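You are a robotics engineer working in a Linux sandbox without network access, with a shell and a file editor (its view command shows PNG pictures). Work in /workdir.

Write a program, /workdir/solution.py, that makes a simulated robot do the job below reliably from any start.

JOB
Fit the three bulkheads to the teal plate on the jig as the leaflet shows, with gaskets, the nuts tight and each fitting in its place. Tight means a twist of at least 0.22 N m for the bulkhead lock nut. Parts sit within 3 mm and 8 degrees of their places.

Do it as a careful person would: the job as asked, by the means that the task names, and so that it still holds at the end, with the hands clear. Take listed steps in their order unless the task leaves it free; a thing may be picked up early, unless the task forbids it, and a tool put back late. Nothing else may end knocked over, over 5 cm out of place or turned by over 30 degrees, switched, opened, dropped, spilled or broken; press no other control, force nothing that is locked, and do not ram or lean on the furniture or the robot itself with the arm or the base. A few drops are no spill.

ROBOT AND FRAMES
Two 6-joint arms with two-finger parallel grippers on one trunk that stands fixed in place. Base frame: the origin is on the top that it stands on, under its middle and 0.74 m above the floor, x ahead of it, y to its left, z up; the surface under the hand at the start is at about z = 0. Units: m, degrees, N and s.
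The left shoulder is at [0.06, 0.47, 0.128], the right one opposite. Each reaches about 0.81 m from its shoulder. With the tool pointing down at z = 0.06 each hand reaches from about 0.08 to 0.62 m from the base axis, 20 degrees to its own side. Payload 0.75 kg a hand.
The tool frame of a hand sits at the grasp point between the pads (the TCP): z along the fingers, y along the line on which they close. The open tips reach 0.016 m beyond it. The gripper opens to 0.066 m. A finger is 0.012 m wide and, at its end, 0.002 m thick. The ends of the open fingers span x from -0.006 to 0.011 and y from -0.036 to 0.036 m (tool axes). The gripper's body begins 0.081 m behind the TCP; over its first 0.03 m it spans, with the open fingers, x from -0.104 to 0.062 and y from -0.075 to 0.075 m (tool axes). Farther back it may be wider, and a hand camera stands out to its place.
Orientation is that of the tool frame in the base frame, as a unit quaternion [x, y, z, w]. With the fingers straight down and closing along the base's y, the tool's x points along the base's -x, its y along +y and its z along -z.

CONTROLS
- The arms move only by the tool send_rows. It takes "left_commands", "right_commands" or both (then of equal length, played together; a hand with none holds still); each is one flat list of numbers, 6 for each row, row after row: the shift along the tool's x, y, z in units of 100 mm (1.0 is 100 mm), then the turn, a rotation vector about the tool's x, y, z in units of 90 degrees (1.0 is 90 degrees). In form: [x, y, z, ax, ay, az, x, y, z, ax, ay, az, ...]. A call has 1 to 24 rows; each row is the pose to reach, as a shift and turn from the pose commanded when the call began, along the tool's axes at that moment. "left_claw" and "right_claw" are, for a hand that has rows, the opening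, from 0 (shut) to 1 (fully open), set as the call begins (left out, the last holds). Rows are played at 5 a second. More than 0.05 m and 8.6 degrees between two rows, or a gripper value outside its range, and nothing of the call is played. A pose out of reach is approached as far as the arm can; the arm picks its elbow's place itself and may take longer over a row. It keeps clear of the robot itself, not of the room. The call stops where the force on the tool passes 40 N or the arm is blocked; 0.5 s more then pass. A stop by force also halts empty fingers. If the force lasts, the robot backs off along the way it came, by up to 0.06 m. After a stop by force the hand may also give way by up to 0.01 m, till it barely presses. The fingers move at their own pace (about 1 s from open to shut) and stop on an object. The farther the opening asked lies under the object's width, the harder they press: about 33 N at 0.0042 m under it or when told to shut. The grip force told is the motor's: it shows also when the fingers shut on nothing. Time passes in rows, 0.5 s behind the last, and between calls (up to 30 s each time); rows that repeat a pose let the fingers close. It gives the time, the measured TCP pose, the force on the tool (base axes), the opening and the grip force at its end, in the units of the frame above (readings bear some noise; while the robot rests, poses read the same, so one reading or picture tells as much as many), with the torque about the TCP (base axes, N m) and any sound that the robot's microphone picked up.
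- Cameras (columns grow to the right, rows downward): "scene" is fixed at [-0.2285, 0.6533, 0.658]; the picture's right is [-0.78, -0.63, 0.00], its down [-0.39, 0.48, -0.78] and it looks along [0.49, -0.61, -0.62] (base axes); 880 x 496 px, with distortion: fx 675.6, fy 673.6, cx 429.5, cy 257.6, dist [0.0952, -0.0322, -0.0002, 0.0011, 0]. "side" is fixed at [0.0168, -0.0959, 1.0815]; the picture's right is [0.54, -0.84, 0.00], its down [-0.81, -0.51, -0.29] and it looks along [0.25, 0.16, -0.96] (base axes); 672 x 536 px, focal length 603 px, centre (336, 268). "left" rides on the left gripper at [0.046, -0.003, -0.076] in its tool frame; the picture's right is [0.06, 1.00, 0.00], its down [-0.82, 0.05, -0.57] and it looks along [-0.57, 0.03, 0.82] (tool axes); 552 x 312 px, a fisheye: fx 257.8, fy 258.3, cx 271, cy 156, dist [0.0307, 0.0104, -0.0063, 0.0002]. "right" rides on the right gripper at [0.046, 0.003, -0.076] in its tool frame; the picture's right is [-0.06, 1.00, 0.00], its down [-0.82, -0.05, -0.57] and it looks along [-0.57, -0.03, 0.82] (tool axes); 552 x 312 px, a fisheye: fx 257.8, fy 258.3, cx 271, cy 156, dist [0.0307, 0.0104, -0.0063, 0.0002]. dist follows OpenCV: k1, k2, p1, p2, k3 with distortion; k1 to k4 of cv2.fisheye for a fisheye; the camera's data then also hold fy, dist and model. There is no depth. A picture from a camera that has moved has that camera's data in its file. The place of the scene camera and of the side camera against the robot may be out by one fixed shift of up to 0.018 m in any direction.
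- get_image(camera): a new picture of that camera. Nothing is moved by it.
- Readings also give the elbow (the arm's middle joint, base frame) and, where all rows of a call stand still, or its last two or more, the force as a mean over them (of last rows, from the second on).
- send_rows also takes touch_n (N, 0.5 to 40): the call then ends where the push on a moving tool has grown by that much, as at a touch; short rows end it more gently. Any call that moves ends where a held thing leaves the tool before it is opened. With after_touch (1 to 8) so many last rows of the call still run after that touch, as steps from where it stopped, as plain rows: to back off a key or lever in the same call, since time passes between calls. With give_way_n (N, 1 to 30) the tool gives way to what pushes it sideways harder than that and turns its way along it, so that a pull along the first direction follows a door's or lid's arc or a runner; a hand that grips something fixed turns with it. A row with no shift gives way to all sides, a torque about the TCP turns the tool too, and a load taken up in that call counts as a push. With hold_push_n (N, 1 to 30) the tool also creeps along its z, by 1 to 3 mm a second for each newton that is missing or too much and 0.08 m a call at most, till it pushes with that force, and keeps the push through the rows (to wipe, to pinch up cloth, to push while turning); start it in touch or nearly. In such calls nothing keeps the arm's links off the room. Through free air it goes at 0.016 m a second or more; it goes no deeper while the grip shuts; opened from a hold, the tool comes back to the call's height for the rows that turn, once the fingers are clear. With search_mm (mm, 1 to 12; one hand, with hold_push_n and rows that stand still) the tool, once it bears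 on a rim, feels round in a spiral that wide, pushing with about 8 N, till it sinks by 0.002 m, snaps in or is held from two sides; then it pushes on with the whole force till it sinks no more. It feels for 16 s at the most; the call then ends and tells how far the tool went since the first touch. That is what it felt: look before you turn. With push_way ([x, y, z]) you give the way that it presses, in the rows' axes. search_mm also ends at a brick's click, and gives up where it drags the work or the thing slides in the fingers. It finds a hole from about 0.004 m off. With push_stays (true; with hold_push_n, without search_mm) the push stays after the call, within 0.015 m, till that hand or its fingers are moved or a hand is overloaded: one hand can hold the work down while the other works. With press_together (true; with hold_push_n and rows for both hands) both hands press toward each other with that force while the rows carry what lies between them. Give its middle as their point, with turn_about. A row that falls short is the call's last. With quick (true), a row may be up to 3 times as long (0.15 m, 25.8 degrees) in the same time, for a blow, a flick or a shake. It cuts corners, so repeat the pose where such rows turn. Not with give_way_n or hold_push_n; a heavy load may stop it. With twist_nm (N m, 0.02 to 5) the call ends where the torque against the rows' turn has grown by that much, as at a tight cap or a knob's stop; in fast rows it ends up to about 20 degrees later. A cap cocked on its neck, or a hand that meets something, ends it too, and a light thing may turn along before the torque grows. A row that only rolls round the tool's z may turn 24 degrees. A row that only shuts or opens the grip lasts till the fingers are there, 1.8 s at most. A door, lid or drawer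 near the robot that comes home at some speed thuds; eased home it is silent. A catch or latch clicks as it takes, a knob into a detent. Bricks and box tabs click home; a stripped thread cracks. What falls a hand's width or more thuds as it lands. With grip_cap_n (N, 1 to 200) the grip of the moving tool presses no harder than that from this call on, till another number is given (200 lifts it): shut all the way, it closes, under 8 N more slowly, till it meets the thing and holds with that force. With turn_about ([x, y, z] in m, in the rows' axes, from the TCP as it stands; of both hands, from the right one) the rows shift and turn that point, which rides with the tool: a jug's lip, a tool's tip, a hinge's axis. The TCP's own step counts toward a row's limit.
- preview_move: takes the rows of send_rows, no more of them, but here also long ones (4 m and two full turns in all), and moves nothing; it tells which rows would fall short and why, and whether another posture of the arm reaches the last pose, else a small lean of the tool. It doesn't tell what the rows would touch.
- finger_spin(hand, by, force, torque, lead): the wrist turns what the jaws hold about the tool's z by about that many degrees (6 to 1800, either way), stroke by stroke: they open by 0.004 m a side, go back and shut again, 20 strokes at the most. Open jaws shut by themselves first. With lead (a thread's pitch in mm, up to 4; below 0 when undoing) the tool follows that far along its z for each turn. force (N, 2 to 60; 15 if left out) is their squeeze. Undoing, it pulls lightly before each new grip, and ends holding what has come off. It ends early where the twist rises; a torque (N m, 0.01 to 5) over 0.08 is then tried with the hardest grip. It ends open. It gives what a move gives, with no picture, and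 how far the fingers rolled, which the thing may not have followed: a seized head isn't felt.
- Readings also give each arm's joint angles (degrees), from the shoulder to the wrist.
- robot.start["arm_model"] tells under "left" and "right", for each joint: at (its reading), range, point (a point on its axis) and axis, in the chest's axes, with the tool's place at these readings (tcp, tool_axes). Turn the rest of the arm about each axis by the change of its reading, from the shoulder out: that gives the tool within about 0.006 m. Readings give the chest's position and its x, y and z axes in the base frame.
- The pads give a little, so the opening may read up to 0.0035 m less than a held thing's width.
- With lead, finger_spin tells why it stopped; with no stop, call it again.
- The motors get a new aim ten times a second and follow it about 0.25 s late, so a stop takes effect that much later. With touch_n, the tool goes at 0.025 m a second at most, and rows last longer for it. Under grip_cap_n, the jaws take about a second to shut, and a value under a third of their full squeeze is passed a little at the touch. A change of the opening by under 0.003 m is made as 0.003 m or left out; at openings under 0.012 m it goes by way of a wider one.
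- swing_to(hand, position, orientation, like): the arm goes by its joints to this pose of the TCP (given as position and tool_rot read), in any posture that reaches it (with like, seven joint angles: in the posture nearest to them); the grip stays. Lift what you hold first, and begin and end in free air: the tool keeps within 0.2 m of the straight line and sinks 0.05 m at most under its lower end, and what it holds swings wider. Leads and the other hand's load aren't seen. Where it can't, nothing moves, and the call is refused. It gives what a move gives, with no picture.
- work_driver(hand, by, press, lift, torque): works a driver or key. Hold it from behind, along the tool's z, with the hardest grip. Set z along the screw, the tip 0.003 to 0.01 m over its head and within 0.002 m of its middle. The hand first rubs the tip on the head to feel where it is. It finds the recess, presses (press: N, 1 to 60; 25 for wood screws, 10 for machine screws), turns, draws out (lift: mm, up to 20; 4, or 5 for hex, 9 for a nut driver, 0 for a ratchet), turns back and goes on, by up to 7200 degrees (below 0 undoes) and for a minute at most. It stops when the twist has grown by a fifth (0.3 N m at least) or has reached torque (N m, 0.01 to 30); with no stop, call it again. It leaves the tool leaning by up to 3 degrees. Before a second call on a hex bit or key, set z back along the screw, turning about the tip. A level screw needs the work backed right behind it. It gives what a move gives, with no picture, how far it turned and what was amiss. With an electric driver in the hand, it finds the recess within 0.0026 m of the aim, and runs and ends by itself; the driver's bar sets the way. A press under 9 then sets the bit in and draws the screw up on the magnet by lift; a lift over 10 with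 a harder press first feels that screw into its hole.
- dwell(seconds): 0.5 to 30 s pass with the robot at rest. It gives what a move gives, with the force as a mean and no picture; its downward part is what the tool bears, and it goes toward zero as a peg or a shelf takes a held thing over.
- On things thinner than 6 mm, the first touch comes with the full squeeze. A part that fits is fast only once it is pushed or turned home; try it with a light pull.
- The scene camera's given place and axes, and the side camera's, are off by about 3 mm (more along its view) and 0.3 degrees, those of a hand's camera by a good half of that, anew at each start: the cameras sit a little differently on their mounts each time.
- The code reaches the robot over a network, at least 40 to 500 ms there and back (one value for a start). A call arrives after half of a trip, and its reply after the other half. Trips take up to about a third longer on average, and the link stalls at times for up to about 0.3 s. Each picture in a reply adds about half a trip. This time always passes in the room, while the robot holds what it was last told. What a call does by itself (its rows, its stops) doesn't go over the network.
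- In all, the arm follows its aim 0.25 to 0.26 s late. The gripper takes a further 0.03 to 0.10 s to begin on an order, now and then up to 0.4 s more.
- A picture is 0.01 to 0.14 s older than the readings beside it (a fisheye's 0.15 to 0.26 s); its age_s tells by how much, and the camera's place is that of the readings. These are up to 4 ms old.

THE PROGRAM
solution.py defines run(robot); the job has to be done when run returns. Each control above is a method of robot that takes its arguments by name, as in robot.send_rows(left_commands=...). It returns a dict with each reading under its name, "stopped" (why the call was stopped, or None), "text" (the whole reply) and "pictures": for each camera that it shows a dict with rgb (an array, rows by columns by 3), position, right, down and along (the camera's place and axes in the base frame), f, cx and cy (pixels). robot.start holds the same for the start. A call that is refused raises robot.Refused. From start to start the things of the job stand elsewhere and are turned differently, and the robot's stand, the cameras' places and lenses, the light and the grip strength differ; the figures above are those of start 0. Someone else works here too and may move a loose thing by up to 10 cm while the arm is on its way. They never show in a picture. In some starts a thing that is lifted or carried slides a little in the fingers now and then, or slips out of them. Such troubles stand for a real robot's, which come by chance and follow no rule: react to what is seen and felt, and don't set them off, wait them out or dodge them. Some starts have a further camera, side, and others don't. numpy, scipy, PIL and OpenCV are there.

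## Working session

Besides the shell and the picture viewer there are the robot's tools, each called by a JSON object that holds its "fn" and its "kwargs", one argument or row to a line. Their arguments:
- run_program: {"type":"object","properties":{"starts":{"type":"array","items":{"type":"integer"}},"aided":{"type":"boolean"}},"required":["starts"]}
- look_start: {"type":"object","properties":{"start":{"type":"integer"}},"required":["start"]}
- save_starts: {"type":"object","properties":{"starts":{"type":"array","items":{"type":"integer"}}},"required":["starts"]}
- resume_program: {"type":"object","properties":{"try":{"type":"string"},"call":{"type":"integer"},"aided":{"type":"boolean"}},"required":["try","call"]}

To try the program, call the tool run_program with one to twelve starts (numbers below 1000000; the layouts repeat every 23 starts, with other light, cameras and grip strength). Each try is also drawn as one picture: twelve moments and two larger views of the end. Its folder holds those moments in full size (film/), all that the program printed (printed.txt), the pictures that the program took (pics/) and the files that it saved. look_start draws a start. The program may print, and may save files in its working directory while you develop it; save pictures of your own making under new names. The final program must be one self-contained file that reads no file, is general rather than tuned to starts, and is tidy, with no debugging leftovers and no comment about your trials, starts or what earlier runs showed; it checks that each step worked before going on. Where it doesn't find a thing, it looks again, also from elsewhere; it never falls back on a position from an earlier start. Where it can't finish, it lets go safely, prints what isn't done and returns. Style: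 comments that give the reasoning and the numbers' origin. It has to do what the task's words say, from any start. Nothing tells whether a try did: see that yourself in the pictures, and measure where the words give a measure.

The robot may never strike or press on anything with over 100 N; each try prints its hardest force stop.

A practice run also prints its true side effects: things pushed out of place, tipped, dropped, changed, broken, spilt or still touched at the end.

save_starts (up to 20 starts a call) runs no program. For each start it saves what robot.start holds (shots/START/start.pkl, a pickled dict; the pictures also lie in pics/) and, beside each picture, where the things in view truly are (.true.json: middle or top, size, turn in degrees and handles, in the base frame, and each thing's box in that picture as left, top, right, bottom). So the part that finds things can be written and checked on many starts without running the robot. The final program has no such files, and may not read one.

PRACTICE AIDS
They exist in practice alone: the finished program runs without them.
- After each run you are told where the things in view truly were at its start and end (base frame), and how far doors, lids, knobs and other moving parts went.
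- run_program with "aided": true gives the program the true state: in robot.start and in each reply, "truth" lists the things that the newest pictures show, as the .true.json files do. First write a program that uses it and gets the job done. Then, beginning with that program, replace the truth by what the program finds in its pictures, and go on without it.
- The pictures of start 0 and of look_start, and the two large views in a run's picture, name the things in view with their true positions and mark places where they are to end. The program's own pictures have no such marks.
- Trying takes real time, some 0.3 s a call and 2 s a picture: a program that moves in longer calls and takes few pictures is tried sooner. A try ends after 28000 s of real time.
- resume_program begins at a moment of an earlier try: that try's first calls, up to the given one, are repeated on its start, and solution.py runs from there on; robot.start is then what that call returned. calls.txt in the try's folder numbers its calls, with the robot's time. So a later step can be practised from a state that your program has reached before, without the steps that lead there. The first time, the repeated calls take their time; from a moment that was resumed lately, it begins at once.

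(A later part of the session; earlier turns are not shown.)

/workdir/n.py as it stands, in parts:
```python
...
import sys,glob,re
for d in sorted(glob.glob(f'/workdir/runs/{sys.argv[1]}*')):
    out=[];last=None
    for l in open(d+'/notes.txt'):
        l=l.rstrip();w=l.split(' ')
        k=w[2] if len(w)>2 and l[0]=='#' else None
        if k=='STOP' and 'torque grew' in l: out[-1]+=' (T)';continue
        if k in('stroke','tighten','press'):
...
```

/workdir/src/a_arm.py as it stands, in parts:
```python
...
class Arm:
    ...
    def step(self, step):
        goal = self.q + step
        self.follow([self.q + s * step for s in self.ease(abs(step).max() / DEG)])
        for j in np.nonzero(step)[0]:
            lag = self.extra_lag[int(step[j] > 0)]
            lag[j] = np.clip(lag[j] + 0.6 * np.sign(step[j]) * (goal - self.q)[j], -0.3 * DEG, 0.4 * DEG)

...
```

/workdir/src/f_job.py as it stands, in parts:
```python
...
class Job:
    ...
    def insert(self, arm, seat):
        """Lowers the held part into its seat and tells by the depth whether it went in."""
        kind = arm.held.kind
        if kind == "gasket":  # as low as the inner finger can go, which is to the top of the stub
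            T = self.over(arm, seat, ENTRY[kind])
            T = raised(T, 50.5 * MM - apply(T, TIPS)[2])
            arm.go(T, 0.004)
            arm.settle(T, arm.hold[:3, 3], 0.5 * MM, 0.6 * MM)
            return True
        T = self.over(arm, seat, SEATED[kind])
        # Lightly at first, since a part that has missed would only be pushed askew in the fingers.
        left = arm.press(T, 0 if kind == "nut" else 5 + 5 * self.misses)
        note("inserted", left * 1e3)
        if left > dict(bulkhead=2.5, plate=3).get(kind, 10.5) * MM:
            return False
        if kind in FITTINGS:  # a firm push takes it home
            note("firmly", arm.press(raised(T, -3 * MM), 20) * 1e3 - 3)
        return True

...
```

{"fn": "run_program", "kwargs": {
  "starts": [0,2,3,4,5,6,7,8,9,10,11,13],
  "aided": true
}}

```text
start 0: the program ran to its end; ended at 1434 s after 731 calls; force stops 2, the hardest at 40 N; side effects: none; picture: runs/028_start0/film.png
truly, at the start (base frame, m): bulkhead plate middle [0.364, 0.324, 0.024], turned -64.0 degrees; small bulkhead middle [0.01, 0.125, 0.016], turned -156.0 degrees; bulkhead gasket middle [0.362, 0.123, 0.019], turned -88.0 degrees; small bulkhead middle [0.187, 0.31, 0.016], turned -119.0 degrees; bulkhead gasket middle [0.364, 0.053, 0.019], turned -88.0 degrees; small bulkhead middle [0.098, 0.31, 0.016], turned -115.0 degrees; bulkhead gasket middle [0.367, -0.017, 0.019], turned -88.0 degrees; drain valve middle [0.399, -0.355, 0.044], turned 83.0 degrees; overflow pipe middle [0.184, -0.183, 0.048], turned 125.0 degrees; return barb middle [0.349, -0.161, 0.037], turned -87.0 degrees; bulkhead lock nut middle [0.151, -0.275, 0.008], turned 119.0 degrees; bulkhead lock nut middle [0.096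, 0.011, 0.008], turned -59.0 degrees; bulkhead lock nut middle [0.259, -0.427, 0.008], turned 154.0 degrees; fitting board middle [0.275, -0.23, 0.014], turned -90.0 degrees; gasket board middle [0.364, 0.053, 0.009], turned -88.0 degrees; plate rest middle [0.364, 0.324, 0.01], turned -64.0 degrees
truly, at the end (base frame, m): bulkhead plate middle [0.209, 0.05, 0.034], turned -90.0 degrees; small bulkhead middle [0.208, -0.035, 0.034], turned 147.0 degrees; bulkhead gasket middle [0.208, 0.135, 0.028], turned -83.0 degrees; small bulkhead middle [0.208, 0.135, 0.034], turned -153.0 degrees; bulkhead gasket middle [0.209, 0.05, 0.028], turned -75.0 degrees; small bulkhead middle [0.208, 0.05, 0.034], turned -93.0 degrees; bulkhead gasket middle [0.208, -0.035, 0.028], turned -107.0 degrees; drain valve middle [0.2, 0.135, 0.076], turned -92.0 degrees; overflow pipe middle [0.207, 0.05, 0.08], turned 172.0 degrees; return barb middle [0.208, -0.035, 0.069], turned -45.0 degrees; bulkhead lock nut middle [0.208, 0.05, 0.045], turned -85.0 degrees; bulkhead lock nut middle [0.208, 0.135, 0.045], turned -91.0 degrees; bulkhead lock nut middle [0.208, -0.035, 0.045], turned -154.0 degrees; plate rest middle [0.364, 0.324, 0.01], turned -64.0 degrees; fitting board middle [0.275, -0.23, 0.014], turned -90.0 degrees
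ALL DONE

start 2: the program ran to its end; ended at 2487 s after 1312 calls; force stops 1, the hardest at 40 N; side effects: none; picture: runs/028_start2/film.png
truly, at the start (base frame, m): bulkhead plate middle [0.25, 0.306, 0.024], turned -91.0 degrees; small bulkhead middle [0.121, 0.145, 0.016], turned -59.0 degrees; bulkhead gasket middle [0.31, 0.066, 0.019], turned -92.0 degrees; small bulkhead middle [0.385, 0.342, 0.016], turned -12.0 degrees; bulkhead gasket middle [0.308, -0.004, 0.019], turned -92.0 degrees; small bulkhead middle [0.156, 0.309, 0.016], turned 153.0 degrees; bulkhead gasket middle [0.305, -0.074, 0.019], turned -92.0 degrees; drain valve middle [0.236, -0.269, 0.044], turned -11.0 degrees; overflow pipe middle [0.369, -0.214, 0.056], turned -174.0 degrees; return barb middle [0.392, 0.031, 0.037], turned -55.0 degrees; bulkhead lock nut middle [0.328, -0.452, 0.008], turned 159.0 degrees; bulkhead lock nut middle [-0.017, -0.22, 0.008], turned 19.0 degrees; bulkhead lock nut middle [0.221, -0.348, 0.008], turned 33.0 degrees; gasket board middle [0.308, -0.004, 0.009], turned -92.0 degrees; plate rest middle [0.25, 0.306, 0.01], turned -91.0 degrees; bulkhead leaflet middle [0.569, 0.105, 0.133], turned -81.0 degrees
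truly, at the end (base frame, m): bulkhead plate middle [0.208, 0.001, 0.034], turned -90.0 degrees; small bulkhead middle [0.208, -0.085, 0.034], turned -92.0 degrees; bulkhead gasket middle [0.207, 0.085, 0.028], turned -73.0 degrees; small bulkhead middle [0.208, 0.085, 0.034], turned -33.0 degrees; bulkhead gasket middle [0.208, 0.0, 0.028], turned -82.0 degrees; small bulkhead middle [0.208, 0.0, 0.034], turned 147.0 degrees; bulkhead gasket middle [0.208, -0.084, 0.028], turned -108.0 degrees; drain valve middle [0.2, 0.085, 0.076], turned -90.0 degrees; overflow pipe middle [0.208, 0.0, 0.08], turned -128.0 degrees; return barb middle [0.208, -0.084, 0.069], turned -128.0 degrees; bulkhead lock nut middle [0.208, -0.085, 0.045], turned -132.0 degrees; bulkhead lock nut middle [0.208, 0.085, 0.045], turned -138.0 degrees; bulkhead lock nut middle [0.208, 0.0, 0.045], turned 40.0 degrees; plate rest middle [0.25, 0.306, 0.01], turned -91.0 degrees; fitting board middle [0.378, -0.248, 0.014], turned -111.0 degrees
ALL DONE

start 3: the program ran to its end; ended at 2198 s after 1383 calls; force stops 2, the hardest at 41 N; side effects: none; picture: runs/028_start3/film.png
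truly, at the start (base frame, m): bulkhead plate middle [0.282, 0.247, 0.024], turned -61.0 degrees; small bulkhead middle [0.15, 0.357, 0.016], turned 1.0 degrees; bulkhead gasket middle [0.315, 0.07, 0.019], turned -90.0 degrees; small bulkhead middle [0.08, 0.087, 0.016], turned 40.0 degrees; bulkhead gasket middle [0.315, 0.0, 0.019], turned -90.0 degrees; small bulkhead middle [-0.012, 0.245, 0.016], turned -103.0 degrees; bulkhead gasket middle [0.315, -0.07, 0.019], turned -90.0 degrees; drain valve middle [0.071, -0.336, 0.044], turned 8.0 degrees; overflow pipe middle [0.111, -0.174, 0.048], turned -176.0 degrees; return barb middle [0.295, -0.235, 0.045], turned 101.0 degrees; bulkhead lock nut middle [0.194, -0.318, 0.008], turned 34.0 degrees; bulkhead lock nut middle [0.39, -0.066, 0.008], turned 172.0 degrees; bulkhead lock nut middle [0.45, -0.25, 0.008], turned 95.0 degrees; bulkhead leaflet middle [0.537, 0.094, 0.133], turned -91.0 degrees; gasket board middle [0.315, 0.0, 0.009], turned -90.0 degrees; plate rest middle [0.282, 0.247, 0.01], turned -61.0 degrees
truly, at the end (base frame, m): bulkhead plate middle [0.208, -0.001, 0.034], turned -89.0 degrees; small bulkhead middle [0.208, -0.085, 0.034], turned 87.0 degrees; bulkhead gasket middle [0.207, 0.084, 0.028], turned -81.0 degrees; small bulkhead middle [0.208, 0.085, 0.034], turned 88.0 degrees; bulkhead gasket middle [0.208, -0.001, 0.028], turned -85.0 degrees; small bulkhead middle [0.208, 0.0, 0.034], turned 147.0 degrees; bulkhead gasket middle [0.209, -0.086, 0.028], turned -109.0 degrees; drain valve middle [0.2, 0.085, 0.076], turned -92.0 degrees; overflow pipe middle [0.208, 0.0, 0.08], turned -172.0 degrees; return barb middle [0.208, -0.085, 0.069], turned 135.0 degrees; bulkhead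 lock nut middle [0.208, -0.085, 0.045], turned 45.0 degrees; bulkhead lock nut middle [0.208, 0.085, 0.045], turned -23.0 degrees; bulkhead lock nut middle [0.208, 0.0, 0.045], turned 131.0 degrees; fitting board middle [0.276, -0.293, 0.014], turned -92.0 degrees; plate rest middle [0.282, 0.247, 0.01], turned -61.0 degrees
ALL DONE

start 4: the program ran to its end; ended at 1410 s after 726 calls; force stops 1, the hardest at 46 N; side effects: none; picture: runs/028_start4/film.png
truly, at the start (base frame, m): bulkhead plate middle [0.276, 0.177, 0.024], turned -89.0 degrees; small bulkhead middle [0.064, -0.1, 0.016], turned -75.0 degrees; bulkhead gasket middle [0.349, -0.007, 0.019], turned -83.0 degrees; small bulkhead middle [0.049, 0.281, 0.016], turned 172.0 degrees; bulkhead gasket middle [0.358, -0.076, 0.019], turned -83.0 degrees; small bulkhead middle [0.368, 0.081, 0.016], turned 155.0 degrees; bulkhead gasket middle [0.366, -0.146, 0.019], turned -83.0 degrees; drain valve middle [0.052, -0.283, 0.044], turned -127.0 degrees; overflow pipe middle [0.45, -0.355, 0.048], turned -61.0 degrees; return barb middle [0.206, -0.412, 0.037], turned -66.0 degrees; bulkhead lock nut middle [0.177, -0.292, 0.008], turned -51.0 degrees; bulkhead lock nut middle [0.076, -0.194, 0.008], turned 112.0 degrees; bulkhead lock nut middle [0.367, -0.324, 0.008], turned -148.0 degrees; fitting board middle [0.275, -0.38, 0.014], turned -90.0 degrees; gasket board middle [0.358, -0.076, 0.009], turned -83.0 degrees; plate rest middle [0.276, 0.177, 0.01], turned -89.0 degrees
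truly, at the end (base frame, m): bulkhead plate middle [0.209, -0.1, 0.034], turned 90.0 degrees; small bulkhead middle [0.208, -0.185, 0.034], turned -93.0 degrees; bulkhead gasket middle [0.208, -0.015, 0.028], turned -105.0 degrees; small bulkhead middle [0.208, -0.015, 0.034], turned -153.0 degrees; bulkhead gasket middle [0.208, -0.1, 0.028], turned -112.0 degrees; small bulkhead middle [0.208, -0.1, 0.034], turned 147.0 degrees; bulkhead gasket middle [0.208, -0.184, 0.028], turned -125.0 degrees; drain valve middle [0.2, -0.015, 0.076], turned -94.0 degrees; overflow pipe middle [0.208, -0.1, 0.08], turned 8.0 degrees; return barb middle [0.208, -0.185, 0.069], turned -18.0 degrees; bulkhead lock nut middle [0.208, -0.1, 0.045], turned -41.0 degrees; bulkhead lock nut middle [0.208, -0.015, 0.045], turned 90.0 degrees; bulkhead lock nut middle [0.208, -0.185, 0.045], turned -27.0 degrees; fitting board middle [0.275, -0.38, 0.014], turned -90.0 degrees; plate rest middle [0.276, 0.177, 0.01], turned -89.0 degrees
ALL DONE

start 5: the program ran to its end; ended at 2987 s after 1604 calls; force stops 1, the hardest at 40 N; side effects: none; picture: runs/028_start5/film.png
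truly, at the start (base frame, m): bulkhead plate middle [0.232, 0.338, 0.024], turned -92.0 degrees; small bulkhead middle [0.108, 0.086, 0.016], turned 4.0 degrees; bulkhead gasket middle [0.315, 0.12, 0.019], turned -90.0 degrees; small bulkhead middle [0.102, 0.203, 0.016], turned 22.0 degrees; bulkhead gasket middle [0.315, 0.05, 0.019], turned -90.0 degrees; small bulkhead middle [0.405, 0.177, 0.016], turned -34.0 degrees; bulkhead gasket middle [0.315, -0.02, 0.019], turned -90.0 degrees; drain valve middle [0.093, -0.062, 0.044], turned -159.0 degrees; overflow pipe middle [0.094, -0.17, 0.048], turned -89.0 degrees; return barb middle [0.19, -0.31, 0.037], turned 146.0 degrees; bulkhead lock nut middle [0.376, -0.099, 0.008], turned -45.0 degrees; bulkhead lock nut middle [0.371, -0.178, 0.008], turned 56.0 degrees; bulkhead lock nut middle [0.02, -0.311, 0.008], turned -164.0 degrees; gasket board middle [0.315, 0.05, 0.009], turned -90.0 degrees; fitting board middle [0.275, -0.23, 0.014], turned -90.0 degrees; bulkhead leaflet middle [0.568, -0.052, 0.133], turned -89.0 degrees
truly, at the end (base frame, m): bulkhead plate middle [0.209, 0.05, 0.034], turned -90.0 degrees; small bulkhead middle [0.208, -0.035, 0.034], turned -31.0 degrees; bulkhead gasket middle [0.208, -0.035, 0.028], turned -134.0 degrees; small bulkhead middle [0.209, 0.135, 0.034], turned 30.0 degrees; bulkhead gasket middle [0.208, 0.135, 0.028], turned -75.0 degrees; small bulkhead middle [0.208, 0.05, 0.034], turned -93.0 degrees; bulkhead gasket middle [0.208, 0.049, 0.028], turned -51.0 degrees; drain valve middle [0.404, 0.022, 0.044], turned -30.0 degrees; overflow pipe middle [0.208, 0.05, 0.08], turned -74.0 degrees; return barb middle [0.208, -0.035, 0.069], turned -164.0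 degrees; bulkhead lock nut middle [0.209, 0.135, 0.045], turned -140.0 degrees; bulkhead lock nut middle [0.208, 0.05, 0.045], turned 155.0 degrees; bulkhead lock nut middle [0.208, -0.035, 0.045], turned 161.0 degrees; plate rest middle [0.232, 0.338, 0.01], turned -92.0 degrees; fitting board middle [0.275, -0.23, 0.014], turned -90.0 degrees
FAILED the valve could not be fitted

start 6: the program ran to its end; ended at 2115 s after 1165 calls; force stops 0; side effects: none; picture: runs/028_start6/film.png
truly, at the start (base frame, m): bulkhead plate middle [0.219, 0.215, 0.024], turned -100.0 degrees; small bulkhead middle [0.019, 0.271, 0.016], turned 138.0 degrees; bulkhead gasket middle [0.315, -0.03, 0.019], turned -90.0 degrees; small bulkhead middle [0.378, 0.064, 0.016], turned -37.0 degrees; bulkhead gasket middle [0.315, -0.1, 0.019], turned -90.0 degrees; small bulkhead middle [0.096, 0.033, 0.016], turned 97.0 degrees; bulkhead gasket middle [0.315, -0.17, 0.019], turned -90.0 degrees; drain valve middle [0.296, -0.248, 0.044], turned 27.0 degrees; overflow pipe middle [0.396, -0.015, 0.048], turned 69.0 degrees; return barb middle [0.365, -0.278, 0.037], turned -116.0 degrees; bulkhead lock nut middle [0.261, -0.563, 0.008], turned -20.0 degrees; bulkhead lock nut middle [0.077, -0.257, 0.008], turned -150.0 degrees; bulkhead lock nut middle [0.165, -0.291, 0.008], turned 146.0 degrees; gasket board middle [0.315, -0.1, 0.009], turned -90.0 degrees; bulkhead leaflet middle [0.584, -0.074, 0.133], turned -101.0 degrees; plate rest middle [0.219, 0.215, 0.01], turned -100.0 degrees
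truly, at the end (base frame, m): bulkhead plate middle [0.209, -0.1, 0.034], turned 90.0 degrees; small bulkhead middle [0.208, -0.015, 0.034], turned -152.0 degrees; bulkhead gasket middle [0.209, -0.015, 0.028], turned -96.0 degrees; small bulkhead middle [0.208, -0.185, 0.034], turned -92.0 degrees; bulkhead gasket middle [0.208, -0.1, 0.028], turned -110.0 degrees; small bulkhead middle [0.208, -0.1, 0.034], turned 147.0 degrees; bulkhead gasket middle [0.208, -0.184, 0.028], turned -121.0 degrees; drain valve middle [0.201, -0.015, 0.076], turned -91.0 degrees; overflow pipe middle [0.208, -0.099, 0.08], turned 96.0 degrees; return barb middle [0.209, -0.185, 0.069], turned -85.0 degrees; bulkhead lock nut middle [0.208, -0.185, 0.045], turned 7.0 degrees; bulkhead lock nut middle [0.208, -0.015, 0.045], turned -171.0 degrees; bulkhead lock nut middle [0.208, -0.1, 0.045], turned 171.0 degrees; fitting board middle [0.275, -0.38, 0.014], turned -90.0 degrees; plate rest middle [0.219, 0.215, 0.01], turned -100.0 degrees
ALL DONE

start 7: the program ran to its end; ended at 1775 s after 1178 calls; force stops 2, the hardest at 44 N; side effects: none; picture: runs/028_start7/film.png
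truly, at the start (base frame, m): bulkhead plate middle [0.299, 0.117, 0.024], turned -79.0 degrees; small bulkhead middle [0.104, 0.243, 0.016], turned -87.0 degrees; bulkhead gasket middle [0.323, -0.074, 0.019], turned -96.0 degrees; small bulkhead middle [0.432, -0.035, 0.016], turned -8.0 degrees; bulkhead gasket middle [0.316, -0.144, 0.019], turned -96.0 degrees; small bulkhead middle [0.064, 0.138, 0.016], turned -46.0 degrees; bulkhead gasket middle [0.309, -0.213, 0.019], turned -96.0 degrees; drain valve middle [0.274, -0.501, 0.052], turned 151.0 degrees; overflow pipe middle [0.13, -0.103, 0.048], turned 131.0 degrees; return barb middle [0.241, -0.368, 0.045], turned -154.0 degrees; bulkhead lock nut middle [0.354, -0.412, 0.008], turned -82.0 degrees; bulkhead lock nut middle [0.359, -0.6, 0.008], turned 174.0 degrees; bulkhead lock nut middle [0.127, -0.268, 0.008], turned -9.0 degrees; fitting board middle [0.25, -0.41, 0.014], turned -74.0 degrees; gasket board middle [0.316, -0.144, 0.009], turned -96.0 degrees; bulkhead leaflet middle [0.585, -0.103, 0.133], turned -94.0 degrees
truly, at the end (base frame, m): bulkhead plate middle [0.299, 0.117, 0.024], turned -79.0 degrees; small bulkhead middle [0.208, -0.066, 0.034], turned -90.0 degrees; bulkhead gasket middle [0.207, -0.066, 0.028], turned -159.0 degrees; small bulkhead middle [0.208, -0.236, 0.034], turned 30.0 degrees; bulkhead gasket middle [0.112, 0.016, 0.002], turned -138.0 degrees; small bulkhead middle [0.208, -0.151, 0.034], turned -90.0 degrees; bulkhead gasket middle [0.309, -0.213, 0.019], turned -96.0 degrees; drain valve middle [0.274, -0.501, 0.052], turned 151.0 degrees; overflow pipe middle [0.13, -0.103, 0.048], turned 131.0 degrees; return barb middle [0.241, -0.368, 0.045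], turned -154.0 degrees; bulkhead lock nut middle [0.354, -0.412, 0.008], turned -82.0 degrees; bulkhead lock nut middle [0.359, -0.6, 0.008], turned 174.0 degrees; bulkhead lock nut middle [0.127, -0.268, 0.008], turned -9.0 degrees; fitting board middle [0.25, -0.41, 0.014], turned -74.0 degrees; gasket board middle [0.316, -0.144, 0.009], turned -96.0 degrees
FAILED the gasket could not be fitted

start 8: the program ran to its end; ended at 159 s after 79 calls; force stops 0; side effects: none; picture: runs/028_start8/film.png
truly, at the start (base frame, m): bulkhead plate middle [0.281, 0.331, 0.024], turned -90.0 degrees; small bulkhead middle [0.364, 0.208, 0.016], turned -170.0 degrees; bulkhead gasket middle [0.306, 0.059, 0.019], turned -81.0 degrees; small bulkhead middle [0.09, 0.33, 0.016], turned -138.0 degrees; bulkhead gasket middle [0.318, -0.01, 0.019], turned -81.0 degrees; small bulkhead middle [-0.003, 0.217, 0.016], turned 82.0 degrees; bulkhead gasket middle [0.329, -0.079, 0.019], turned -81.0 degrees; drain valve middle [0.348, -0.231, 0.044], turned 26.0 degrees; overflow pipe middle [0.162, -0.307, 0.048], turned -135.0 degrees; return barb middle [0.416, 0.067, 0.037], turned -19.0 degrees; bulkhead lock nut middle [0.01, -0.113, 0.008], turned 158.0 degrees; bulkhead lock nut middle [0.322, -0.464, 0.008], turned -73.0 degrees; bulkhead lock nut middle [0.108, -0.134, 0.008], turned 140.0 degrees; gasket board middle [0.318, -0.01, 0.009], turned -81.0 degrees; plate rest middle [0.281, 0.331, 0.01], turned -90.0 degrees; bulkhead leaflet middle [0.59, 0.002, 0.133], turned -88.0 degrees
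truly, at the end (base frame, m): bulkhead plate middle [0.281, 0.331, 0.024], turned -90.0 degrees; small bulkhead middle [0.364, 0.208, 0.016], turned -170.0 degrees; bulkhead gasket middle [0.306, 0.059, 0.019], turned -81.0 degrees; small bulkhead middle [0.09, 0.33, 0.016], turned -138.0 degrees; bulkhead gasket middle [0.318, -0.01, 0.019], turned -81.0 degrees; small bulkhead middle [-0.003, 0.217, 0.016], turned 82.0 degrees; bulkhead gasket middle [0.329, -0.079, 0.019], turned -81.0 degrees; drain valve middle [0.348, -0.231, 0.044], turned 26.0 degrees; overflow pipe middle [0.162, -0.307, 0.048], turned -135.0 degrees; return barb middle [0.416, 0.067, 0.037], turned -19.0 degrees; bulkhead lock nut middle [0.01, -0.113, 0.008], turned 158.0 degrees; bulkhead lock nut middle [0.322, -0.464, 0.008], turned -73.0 degrees; bulkhead lock nut middle [0.108, -0.134, 0.008], turned 140.0 degrees; plate rest middle [0.281, 0.331, 0.01], turned -90.0 degrees; fitting board middle [0.275, -0.28, 0.014], turned -90.0 degrees
FAILED the left arm was stopped

start 9: the program ran to its end; ended at 1547 s after 918 calls; force stops 2, the hardest at 40 N; side effects: none; picture: runs/028_start9/film.png
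truly, at the start (base frame, m): bulkhead plate middle [0.253, 0.404, 0.024], turned -80.0 degrees; small bulkhead middle [0.021, 0.133, 0.016], turned 147.0 degrees; bulkhead gasket middle [0.31, 0.077, 0.019], turned -89.0 degrees; small bulkhead middle [0.059, 0.301, 0.016], turned 163.0 degrees; bulkhead gasket middle [0.312, 0.007, 0.019], turned -89.0 degrees; small bulkhead middle [0.316, 0.222, 0.016], turned -129.0 degrees; bulkhead gasket middle [0.314, -0.063, 0.019], turned -89.0 degrees; drain valve middle [0.152, -0.294, 0.026], turned -89.0 degrees; overflow pipe middle [0.25, -0.218, 0.056], turned -163.0 degrees; return barb middle [0.411, -0.045, 0.037], turned -170.0 degrees; bulkhead lock nut middle [0.11, -0.22, 0.008], turned 27.0 degrees; bulkhead lock nut middle [0.355, -0.366, 0.008], turned -24.0 degrees; bulkhead lock nut middle [0.377, -0.169, 0.008], turned -66.0 degrees; gasket board middle [0.312, 0.007, 0.009], turned -89.0 degrees; bulkhead leaflet middle [0.591, 0.088, 0.133], turned -87.0 degrees; fitting board middle [0.271, -0.226, 0.014], turned -89.0 degrees
truly, at the end (base frame, m): bulkhead plate middle [0.209, 0.049, 0.034], turned -90.0 degrees; small bulkhead middle [0.209, -0.035, 0.034], turned 150.0 degrees; bulkhead gasket middle [0.208, 0.134, 0.028], turned -79.0 degrees; small bulkhead middle [0.208, 0.135, 0.034], turned -153.0 degrees; bulkhead gasket middle [0.208, 0.05, 0.028], turned -76.0 degrees; small bulkhead middle [0.208, 0.05, 0.034], turned -153.0 degrees; bulkhead gasket middle [0.208, -0.035, 0.028], turned -91.0 degrees; drain valve middle [0.2, 0.135, 0.076], turned -91.0 degrees; overflow pipe middle [0.208, 0.051, 0.08], turned -101.0 degrees; return barb middle [0.209, -0.035, 0.069], turned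 -62.0 degrees; bulkhead lock nut middle [0.208, 0.05, 0.045], turned 51.0 degrees; bulkhead lock nut middle [0.209, -0.035, 0.045], turned 31.0 degrees; bulkhead lock nut middle [0.208, 0.135, 0.045], turned 33.0 degrees; plate rest middle [0.253, 0.404, 0.01], turned -80.0 degrees; fitting board middle [0.271, -0.226, 0.014], turned -89.0 degrees
ALL DONE

start 10: the program ran to its end; ended at 2106 s after 1040 calls; force stops 8, the hardest at 42 N; side effects: none; picture: runs/028_start10/film.png
truly, at the start (base frame, m): bulkhead plate middle [0.26, 0.283, 0.024], turned -84.0 degrees; small bulkhead middle [0.056, 0.186, 0.016], turned 102.0 degrees; bulkhead gasket middle [0.357, 0.049, 0.019], turned -93.0 degrees; small bulkhead middle [0.108, 0.299, 0.016], turned -106.0 degrees; bulkhead gasket middle [0.353, -0.02, 0.019], turned -93.0 degrees; small bulkhead middle [0.49, 0.204, 0.016], turned -140.0 degrees; bulkhead gasket middle [0.349, -0.09, 0.019], turned -93.0 degrees; drain valve middle [0.36, -0.365, 0.044], turned 177.0 degrees; overflow pipe middle [0.363, -0.175, 0.048], turned -86.0 degrees; return barb middle [0.036, -0.312, 0.037], turned 98.0 degrees; bulkhead lock nut middle [0.047, -0.163, 0.008], turned 174.0 degrees; bulkhead lock nut middle [0.152, -0.245, 0.008], turned 4.0 degrees; bulkhead lock nut middle [0.366, -0.27, 0.008], turned -168.0 degrees; fitting board middle [0.275, -0.33, 0.014], turned -90.0 degrees; gasket board middle [0.353, -0.02, 0.009], turned -93.0 degrees; bulkhead leaflet middle [0.568, -0.075, 0.133], turned -99.0 degrees
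truly, at the end (base frame, m): bulkhead plate middle [0.209, -0.05, 0.034], turned 90.0 degrees; small bulkhead middle [0.208, -0.135, 0.034], turned 87.0 degrees; bulkhead gasket middle [0.207, 0.035, 0.028], turned -88.0 degrees; small bulkhead middle [0.208, 0.035, 0.034], turned -93.0 degrees; bulkhead gasket middle [0.208, -0.051, 0.028], turned -119.0 degrees; small bulkhead middle [0.208, -0.05, 0.034], turned 147.0 degrees; bulkhead gasket middle [0.208, -0.135, 0.028], turned -109.0 degrees; drain valve middle [0.2, 0.035, 0.076], turned -97.0 degrees; overflow pipe middle [0.208, -0.05, 0.08], turned -56.0 degrees; return barb middle [0.208, -0.135, 0.069], turned 60.0 degrees; bulkhead lock nut middle [0.208, 0.035, 0.045], turned 149.0 degrees; bulkhead lock nut middle [0.208, -0.05, 0.045], turned -6.0 degrees; bulkhead lock nut middle [0.208, -0.135, 0.045], turned -167.0 degrees; fitting board middle [0.275, -0.33, 0.014], turned -90.0 degrees; plate rest middle [0.26, 0.283, 0.01], turned -84.0 degrees
ALL DONE

start 11: the program ran to its end; ended at 1736 s after 951 calls; force stops 1, the hardest at 40 N; side effects: none; picture: runs/028_start11/film.png
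truly, at the start (base frame, m): bulkhead plate middle [0.3, 0.329, 0.024], turned -88.0 degrees; small bulkhead middle [0.402, 0.254, 0.016], turned -87.0 degrees; bulkhead gasket middle [0.313, 0.148, 0.019], turned -93.0 degrees; small bulkhead middle [0.389, 0.167, 0.016], turned -177.0 degrees; bulkhead gasket middle [0.309, 0.078, 0.019], turned -93.0 degrees; small bulkhead middle [0.208, 0.365, 0.016], turned -84.0 degrees; bulkhead gasket middle [0.306, 0.008, 0.019], turned -93.0 degrees; drain valve middle [0.386, -0.066, 0.044], turned -162.0 degrees; overflow pipe middle [0.404, -0.32, 0.048], turned 7.0 degrees; return barb middle [0.26, -0.116, 0.045], turned -13.0 degrees; bulkhead lock nut middle [0.431, -0.187, 0.008], turned -167.0 degrees; bulkhead lock nut middle [0.025, -0.116, 0.008], turned -160.0 degrees; bulkhead lock nut middle [0.172, -0.255, 0.008], turned -110.0 degrees; fitting board middle [0.275, -0.206, 0.014], turned -86.0 degrees; plate rest middle [0.3, 0.329, 0.01], turned -88.0 degrees; gasket board middle [0.309, 0.078, 0.009], turned -93.0 degrees
truly, at the end (base frame, m): bulkhead plate middle [0.209, 0.049, 0.034], turned -90.0 degrees; small bulkhead middle [0.208, 0.05, 0.034], turned -153.0 degrees; bulkhead gasket middle [0.208, 0.136, 0.028], turned -79.0 degrees; small bulkhead middle [0.208, -0.035, 0.034], turned 147.0 degrees; bulkhead gasket middle [0.209, 0.05, 0.028], turned -75.0 degrees; small bulkhead middle [0.208, 0.135, 0.034], turned -92.0 degrees; bulkhead gasket middle [0.208, -0.036, 0.028], turned -115.0 degrees; drain valve middle [0.2, 0.136, 0.076], turned -91.0 degrees; overflow pipe middle [0.208, 0.05, 0.08], turned 97.0 degrees; return barb middle [0.208, -0.035, 0.069], turned 16.0 degrees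; bulkhead lock nut middle [0.208, 0.05, 0.045], turned -57.0 degrees; bulkhead lock nut middle [0.208, 0.135, 0.045], turned 131.0 degrees; bulkhead lock nut middle [0.208, -0.035, 0.045], turned -101.0 degrees; plate rest middle [0.3, 0.329, 0.01], turned -88.0 degrees; fitting board middle [0.275, -0.206, 0.014], turned -86.0 degrees
ALL DONE

start 13: the program ran to its end; ended at 1690 s after 926 calls; force stops 0; side effects: none; picture: runs/028_start13/film.png
truly, at the start (base frame, m): bulkhead plate middle [0.23, 0.356, 0.024], turned -81.0 degrees; small bulkhead middle [0.389, -0.073, 0.016], turned -115.0 degrees; bulkhead gasket middle [0.306, 0.121, 0.019], turned -88.0 degrees; small bulkhead middle [-0.002, 0.139, 0.016], turned -94.0 degrees; bulkhead gasket middle [0.308, 0.051, 0.019], turned -88.0 degrees; small bulkhead middle [0.408, 0.177, 0.016], turned -90.0 degrees; bulkhead gasket middle [0.311, -0.019, 0.019], turned -88.0 degrees; drain valve middle [0.299, -0.108, 0.052], turned 150.0 degrees; overflow pipe middle [0.133, -0.111, 0.048], turned -133.0 degrees; return barb middle [0.406, -0.16, 0.037], turned -119.0 degrees; bulkhead lock nut middle [0.116, -0.298, 0.008], turned -133.0 degrees; bulkhead lock nut middle [0.213, -0.441, 0.008], turned 112.0 degrees; bulkhead lock nut middle [0.007, -0.131, 0.008], turned -91.0 degrees; fitting board middle [0.301, -0.201, 0.014], turned -95.0 degrees; gasket board middle [0.308, 0.051, 0.009], turned -88.0 degrees; bulkhead leaflet middle [0.575, -0.045, 0.133], turned -85.0 degrees
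truly, at the end (base frame, m): bulkhead plate middle [0.208, 0.05, 0.034], turned -90.0 degrees; small bulkhead middle [0.208, -0.035, 0.034], turned -93.0 degrees; bulkhead gasket middle [0.208, 0.135, 0.028], turned -64.0 degrees; small bulkhead middle [0.208, 0.049, 0.034], turned -30.0 degrees; bulkhead gasket middle [0.208, 0.049, 0.028], turned -72.0 degrees; small bulkhead middle [0.208, 0.135, 0.034], turned -93.0 degrees; bulkhead gasket middle [0.209, -0.035, 0.028], turned 74.0 degrees; drain valve middle [0.2, 0.135, 0.076], turned -92.0 degrees; overflow pipe middle [0.208, 0.049, 0.08], turned -95.0 degrees; return barb middle [0.209, -0.035, 0.069], turned -105.0 degrees; bulkhead lock nut middle [0.208, 0.049, 0.045], turned 34.0 degrees; bulkhead lock nut middle [0.208, -0.035, 0.045], turned 166.0 degrees; bulkhead lock nut middle [0.208, 0.135, 0.045], turned -160.0 degrees; plate rest middle [0.23, 0.356, 0.01], turned -81.0 degrees; fitting board middle [0.301, -0.201, 0.014], turned -95.0 degrees
ALL DONE
```

```bash
cd /workdir; cat > an.py <<'E'
# an.py RUN : anomalies only
import sys,glob,re
for d in sorted(glob.glob(f'/workdir/runs/{sys.argv[1]}*'),key=lambda d:int(d.split('start')[1])):
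    if sys.argv[2:] and d.split('start')[1] not in sys.argv[2:]: continue
    out=[];step='';L=[l.rstrip() for l in open(d+'/notes.txt')];prev='';n=0
    for l in L:
        w=l.split(' ');k=w[2] if len(w)>2 and l[0]=='#' else 'TB'
        if k=='==': step=w[3][:3]+w[4];n=0
        s=None
        if k in('LOST','TROUBLE','FAILED','SLID','TB'): s=' '.join(w[2:])[:70]
        elif k=='STOP' and 'torque grew' not in l: s='STOP '+re.sub(r'.*hand\): ','',l)[:22]+' after '+prev.split(' ')[2]
        elif k=='placed':
            n+=1
            if n>1: s='2nd '+' '.join(w[4:])+' / '+first
            first=' '.join(w[4:])
        elif k=='inserted' and float(w[3])>(10.5 if step[:3] in('nut','bar','pip','val') else 2.5): s='miss '+w[3]
        elif k=='seen' and w[3]!='[]': s='seen '+' '.join(w[3:])
        if s: out.append(f'{w[0]} {w[1]} {step} {s}')
        prev=l
    print(d.split('/')[-1]);m=int(__import__('os').environ.get('M',14));print('\n'.join('  '+o for o in out[:m])+(f'\n  ..{len(out)-m} more' if len(out)>m else ''))
E
python an.py 028
```

```text
028_start0
  #67 p22 bul0 miss 4.41
  #69 p23 bul0 SLID 0.60 0.86 [-0.5 0.0 0.8 0.2 -0.1 -0.1]
  #77 p24 bul0 miss 3.66
  #92 p26 bul0 miss 3.43
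  #124 p33 bul1 SLID 0.31 0.95 [-0.4 -0.0 -0.5 0.2 -2.8 -7.2]
  #162 p40 bul2 miss 4.92
  #164 p41 bul2 SLID 0.62 0.95 [-0.7 0.1 0.1 0.2 -1.8 -0.3]
  #171 p42 bul2 miss 4.46
  #173 p43 bul2 SLID 0.60 0.97 [-0.9 0.1 -0.8 0.2 -4.0 0.1]
  #185 p44 bul2 miss 6.13
  #187 p45 bul2 SLID 0.36 0.96 [-1.3 -0.2 0.1 0.0 -3.5 0.4]
  #239 p52 gas0 STOP the force on the tool  after press
  #245 p54 gas0 2nd 0.33 [-0.0 0.4 1.7 -0.2 0.6 0.0] / 0.60 [-0.3 1.5 5.3 -8.2 -6.9 -0.0]
  #317 p65 gas2 STOP the force on the tool  after press
  ..1 more
028_start2
  #351 p73 nut0 SLID 0.54 0.97 [-0.9 -0.2 0.6 0.0 6.6 0.0]
  #569 p94 bar2 LOST barb [0.107 0.033 0.029]
  #590 p98 bar2 LOST barb [0.109 0.034 0.028]
  #610 p102 bar2 LOST barb [0.108 0.033 0.030]
  #634 p108 bar2 SLID 0.33 0.78 [5.2 0.5 -2.5 -0.0 5.4 -0.0]
  #642 p109 bar2 miss 14.43
  #655 p111 bar2 miss 14.00
  #675 p114 bar2 miss 13.34
  #693 p116 bar2 STOP the force on the tool  after press
  #693 p116 bar2 miss 13.48
  #697 p117 bar2 SLID 0.24 0.56 [-18.8 -0.1 -6.1 0.0 -25.1 -0.0]
  #711 p119 bar2 LOST barb [0.405 -0.045 0.036]
  #716 p121 bar2 LOST barb [0.354 -0.046 0.015]
  #727 p124 bar2 LOST barb [0.351 -0.045 0.018]
  ..18 more
028_start3
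  #65 p22 bul0 miss 5.82
  #67 p23 bul0 SLID 0.47 0.93 [-1.1 0.0 0.2 0.1 -2.8 0.5]
  #77 p25 bul0 miss 4.14
  #79 p26 bul0 SLID 0.48 0.91 [-1.2 -0.1 -1.2 -0.2 -5.9 1.2]
  #98 p29 bul0 miss 5.21
  #100 p30 bul0 SLID 0.16 0.68 [3.7 -0.6 0.5 0.9 6.2 0.1]
  #112 p31 bul0 miss 5.56
  #116 p32 bul0 SLID 0.24 0.83 [-4.9 0.6 0.0 -0.6 -10.1 -0.2]
  #152 p39 bul0 miss 4.88
  #154 p40 bul0 SLID 0.53 0.92 [-1.1 0.0 -0.3 0.1 -3.7 0.1]
  #162 p41 bul0 miss 5.89
  #164 p42 bul0 SLID 0.51 0.90 [-0.8 -0.4 -4.1 0.3 -9.2 -0.8]
  #174 p43 bul0 miss 3.60
  #176 p44 bul0 SLID 0.12 0.75 [1.8 -0.7 1.7 0.9 3.6 0.1]
  ..43 more
028_start4
  #191 p48 gas1 STOP the force on the tool  after press
  #197 p50 gas1 2nd 0.83 [0.4 -0.4 18.0 -16.5 4.2 0.1] / 0.80 [-0.0 -0.4 18.4 -17.5 4.0 -0.0]
  #214 p52 gas1 2nd 0.33 [-0.1 -0.1 0.1 -0.1 -0.6 0.0] / 0.83 [0.4 -0.4 18.0 -16.5 4.2 0.1]
  #252 p59 gas2 2nd 0.52 [-0.7 -0.0 2.0 -1.0 -0.9 0.0] / 0.23 [-0.4 0.0 2.2 0.1 0.6 -0.0]
  #491 p86 bar2 LOST barb [0.271 0.264 0.031]
  #609 p105 val0 miss 26.66
  #611 p106 val0 SLID 0.11 0.34 [-41.4 -4.1 -5.4 0.6 -38.2 3.9]
  #651 p111 val0 2nd 0.00 [0.2 -0.7 -1.6 -1.2 -1.4 8.1] / 0.03 [1.2 0.7 0.8 -0.7 0.5 -24.0]
  #651 p111 val0 LOST valve [0.200 -0.014 0.076]
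  #724 p123 val0 2nd 0.72 [0.9 -0.4 1.0 -0.7 -1.7 -4.3] / 0.00 [0.2 -0.7 -1.6 -1.2 -1.4 8.1]
028_start5
  #65 p22 bul0 miss 3.87
  #67 p23 bul0 SLID 0.37 0.91 [-1.8 0.5 -0.4 -0.9 -5.5 -0.6]
  #175 p45 gas0 2nd 0.31 [-0.3 -0.2 -0.2 0.6 -0.9 0.0] / 0.28 [0.3 0.1 2.7 0.5 -0.4 -0.0]
  #220 p53 gas1 2nd 0.28 [0.1 -0.2 1.3 0.3 -1.0 -0.0] / 0.26 [-0.1 -0.6 0.2 -0.1 0.3 0.0]
  #220 p53 gas1 LOST gasket [0.208 0.050 0.028]
  #228 p55 gas1 seen ['gasket'] 9
  #234 p58 gas1 seen ['gasket'] 9
  #280 p77 gas1 LOST gasket [0.203 0.026 0.049]
  #284 p79 gas1 seen ['gasket'] 9
  #290 p82 gas1 seen ['gasket'] 9
  #348 p102 gas1 2nd 0.48 [-0.0 -0.3 1.0 -0.7 -0.1 0.0] / 0.28 [0.1 -0.2 1.3 0.3 -1.0 -0.0]
  #348 p102 gas2 TROUBLE found no gasket that can be taken
  #424 p125 gas2 STOP the force on the tool  after press
  #432 p127 gas2 2nd 0.43 [-0.3 0.3 0.8 -0.2 -0.7 0.0] / 0.22 [-0.3 -0.3 0.1 0.4 -0.5 0.0]
  ..38 more
028_start6
  #61 p21 bul0 SLID 0.35 0.89 [-1.3 0.3 3.1 -0.1 -7.7 0.5]
  #73 p23 bul0 miss 6.49
  #76 p24 bul0 SLID 0.20 0.83 [0.3 -0.1 0.3 -0.5 3.9 4.0]
  #82 p25 bul0 miss 4.25
  #84 p26 bul0 SLID 0.07 0.89 [-1.2 -0.3 -0.7 0.6 0.0 -1.9]
  #125 p33 bul1 SLID 0.10 0.67 [-3.5 -0.4 -2.1 0.3 -27.5 1.0]
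  #197 p39 bul1 2nd 0.00 [-0.1 1.3 -3.3 -0.4 -0.0 0.0] / 0.39 [-0.6 0.7 -3.5 -0.2 -0.5 -0.0]
  #197 p39 bul1 LOST bulkhead [0.209 -0.101 0.034]
  #217 p45 bul1 SLID 0.54 0.91 [-0.6 0.1 2.5 0.1 -3.1 0.6]
  #237 p47 bul1 miss 6.77
  #239 p48 bul1 SLID 0.00 0.91 [-7.6 -0.1 -3.9 0.0 -14.8 -0.1]
  #262 p51 bul1 2nd 0.76 [0.3 -0.2 -1.2 0.2 0.4 -0.0] / 0.00 [-0.1 1.3 -3.3 -0.4 -0.0 0.0]
  #262 p51 bul2 TROUBLE found no bulkhead that can be taken
  #306 p69 bul2 seen ['bulkhead'] 12
  ..16 more
028_start7
  #43 p17  seen ['pipe'] 12
  #104 p39 bul0 SLID 0.11 0.67 [0.7 0.0 2.1 0.2 -4.0 0.0]
  #125 p42 bul0 2nd 0.85 [-0.2 -0.1 -0.5 0.0 -0.1 -0.0] / 0.96 [0.0 2.2 6.2 -5.0 -0.6 -0.2]
  #143 p46 bul1 SLID 0.25 0.60 [1.1 2.3 1.1 -0.2 -12.1 0.5]
  #199 p50 bul1 miss 10.08
  #201 p51 bul1 SLID 0.16 0.54 [-4.7 -2.5 -5.5 0.7 -16.1 -0.8]
  #255 p55 bul1 miss 6.44
  #259 p56 bul1 SLID 0.15 0.61 [-3.6 -0.5 0.5 1.2 -27.2 5.7]
  #276 p57 bul1 STOP the force on the tool  after press
  #276 p57 bul1 miss 11.20
  #278 p58 bul1 SLID 0.06 0.95 [-3.8 0.5 2.8 0.2 13.0 -3.8]
  #325 p61 bul1 miss 6.46
  #329 p62 bul1 SLID 0.27 0.99 [-0.8 -0.1 -0.0 -0.0 -1.9 0.0]
  #359 p67 bul1 miss 4.84
  ..14 more
028_start8
  #54 p19 bul0 TROUBLE the left arm was stopped
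  #61 p21 bul0 TROUBLE the left arm was stopped
  #68 p23 bul0 TROUBLE the left arm was stopped
  #75 p25 bul0 TROUBLE the left arm was stopped
  #75 p25 bul0 FAILED the left arm was stopped
028_start9
  #157 p40 gas0 STOP the force on the tool  after press
  #164 p42 gas0 2nd 0.46 [0.0 0.4 2.1 0.0 0.6 -0.0] / 0.32 [-0.4 -0.0 3.1 0.1 0.1 -0.0]
  #248 p55 gas2 STOP the force on the tool  after press
  #436 p74 nut0 2nd 0.00 [0.0 0.0 0.0 0.0 0.0 0.0] / 0.00 [-0.4 0.3 -1.4 0.0 0.0 -0.0]
  #436 p74 nut0 LOST nut [0.212 0.139 0.046]
  #453 p80 nut0 SLID 0.57 0.94 [-0.9 0.1 1.2 0.0 0.1 -0.0]
  #497 p82 nut0 2nd 0.90 [0.1 0.2 0.3 0.1 0.2 0.0] / 0.00 [0.0 0.0 0.0 0.0 0.0 0.0]
  #537 p90 nut1 SLID 0.67 0.94 [-0.4 0.2 0.5 0.1 1.1 -0.0]
028_start10
  #192 p46 gas1 STOP the force on the tool  after press
  #198 p48 gas1 2nd 0.69 [-0.4 0.2 17.8 -21.2 5.5 0.0] / 0.59 [0.5 0.8 17.0 -21.4 5.6 0.1]
  #209 p49 gas1 STOP the force on the tool  after press
  #213 p50 gas1 2nd 0.79 [-0.1 -1.2 19.6 -22.6 3.2 -0.2] / 0.69 [-0.4 0.2 17.8 -21.2 5.5 0.0]
  #215 p51 gas1 2nd 0.84 [0.8 -0.7 17.1 -21.1 2.9 -0.1] / 0.79 [-0.1 -1.2 19.6 -22.6 3.2 -0.2]
  #227 p52 gas1 STOP the force on the tool  after press
  #231 p53 gas1 2nd 0.79 [0.1 -0.7 19.4 -22.3 3.3 -0.3] / 0.84 [0.8 -0.7 17.1 -21.1 2.9 -0.1]
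  #233 p54 gas1 2nd 0.81 [0.4 -0.2 18.0 -21.0 3.0 0.2] / 0.79 [0.1 -0.7 19.4 -22.3 3.3 -0.3]
  #260 p55 gas1 STOP the force on the tool  after press
  #264 p56 gas1 2nd 0.77 [0.6 -0.5 19.1 -22.3 3.2 0.1] / 0.81 [0.4 -0.2 18.0 -21.0 3.0 0.2]
  #266 p57 gas1 2nd 0.77 [1.1 -0.2 17.7 -20.8 3.2 -0.1] / 0.77 [0.6 -0.5 19.1 -22.3 3.2 0.1]
  #277 p58 gas1 STOP the force on the tool  after press
  #281 p59 gas1 2nd 0.83 [0.6 -1.1 19.8 -22.4 3.2 -0.0] / 0.77 [1.1 -0.2 17.7 -20.8 3.2 -0.1]
  #283 p60 gas1 2nd 0.83 [1.2 -0.4 17.7 -20.9 3.3 -0.3] / 0.83 [0.6 -1.1 19.8 -22.4 3.2 -0.0]
  ..31 more
028_start11
  #83 p27 bul1 SLID 0.22 0.85 [-0.4 0.1 0.7 -0.4 -2.8 12.4]
  #123 p35 bul2 miss 5.45
  #135 p37 bul2 miss 2.70
  #137 p38 bul2 SLID 0.25 0.92 [-1.9 0.4 -2.6 -0.8 -11.4 -0.6]
  #246 p55 gas1 2nd 0.26 [-0.2 -0.5 0.1 0.2 -0.4 0.0] / 0.29 [0.0 -0.0 -0.3 -0.4 -0.3 0.0]
  #246 p55 gas1 LOST gasket [0.213 0.049 0.028]
  #267 p59 gas1 2nd 0.46 [-0.0 0.1 0.5 -0.5 -0.1 0.0] / 0.26 [-0.2 -0.5 0.1 0.2 -0.4 0.0]
  #311 p64 gas2 STOP the force on the tool  after press
  #319 p66 gas2 2nd 0.36 [0.5 -0.0 0.5 0.5 0.5 -0.0] / 0.27 [0.4 -0.3 1.0 0.0 -0.5 0.0]
  #337 p71 pla1 SLID 0.06 0.88 [0.0 0.0 6.1 -0.0 0.1 0.4]
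  #395 p81 nut0 SLID 0.67 0.96 [-0.3 0.1 0.3 -0.0 1.9 -0.0]
  #565 p95 nut2 miss 10.95
  #567 p96 nut2 SLID 0.54 0.95 [0.2 -0.2 0.6 0.0 9.2 0.0]
  #626 p99 bar2 LOST barb [0.307 0.245 0.033]
  ..10 more
028_start13
  #45 p17  seen ['plate'] 13
  #105 p39 bul0 SLID 0.28 0.92 [-0.6 -0.1 -0.5 0.2 -3.1 -7.9]
  #132 p45 bul1 SLID 0.63 0.89 [-0.2 0.3 0.9 -0.2 1.3 -0.8]
  #375 p87 nut0 LOST nut [0.105 0.045 0.008]
  #394 p93 nut0 SLID 0.56 0.88 [-0.8 0.1 1.1 -0.0 -0.3 0.0]
  #674 p109 bar2 LOST barb [0.404 -0.164 0.035]
  #852 p140 val0 2nd 0.75 [-0.4 -0.0 1.3 -1.2 0.4 -7.2] / 0.72 [0.2 0.1 1.4 -0.7 -1.6 -10.3]
  #891 p146 val0 2nd 0.75 [1.0 -0.1 1.3 -0.8 -2.0 -9.6] / 0.75 [-0.4 -0.0 1.3 -1.2 0.4 -7.2]
  #893 p147 val0 2nd 0.74 [-0.1 -0.3 1.6 -1.4 0.4 -6.6] / 0.75 [1.0 -0.1 1.3 -0.8 -2.0 -9.6]
  #925 p153 val0 2nd 0.74 [1.0 -0.6 0.5 -1.0 -1.7 -2.9] / 0.74 [-0.1 -0.3 1.6 -1.4 0.4 -6.6]
```

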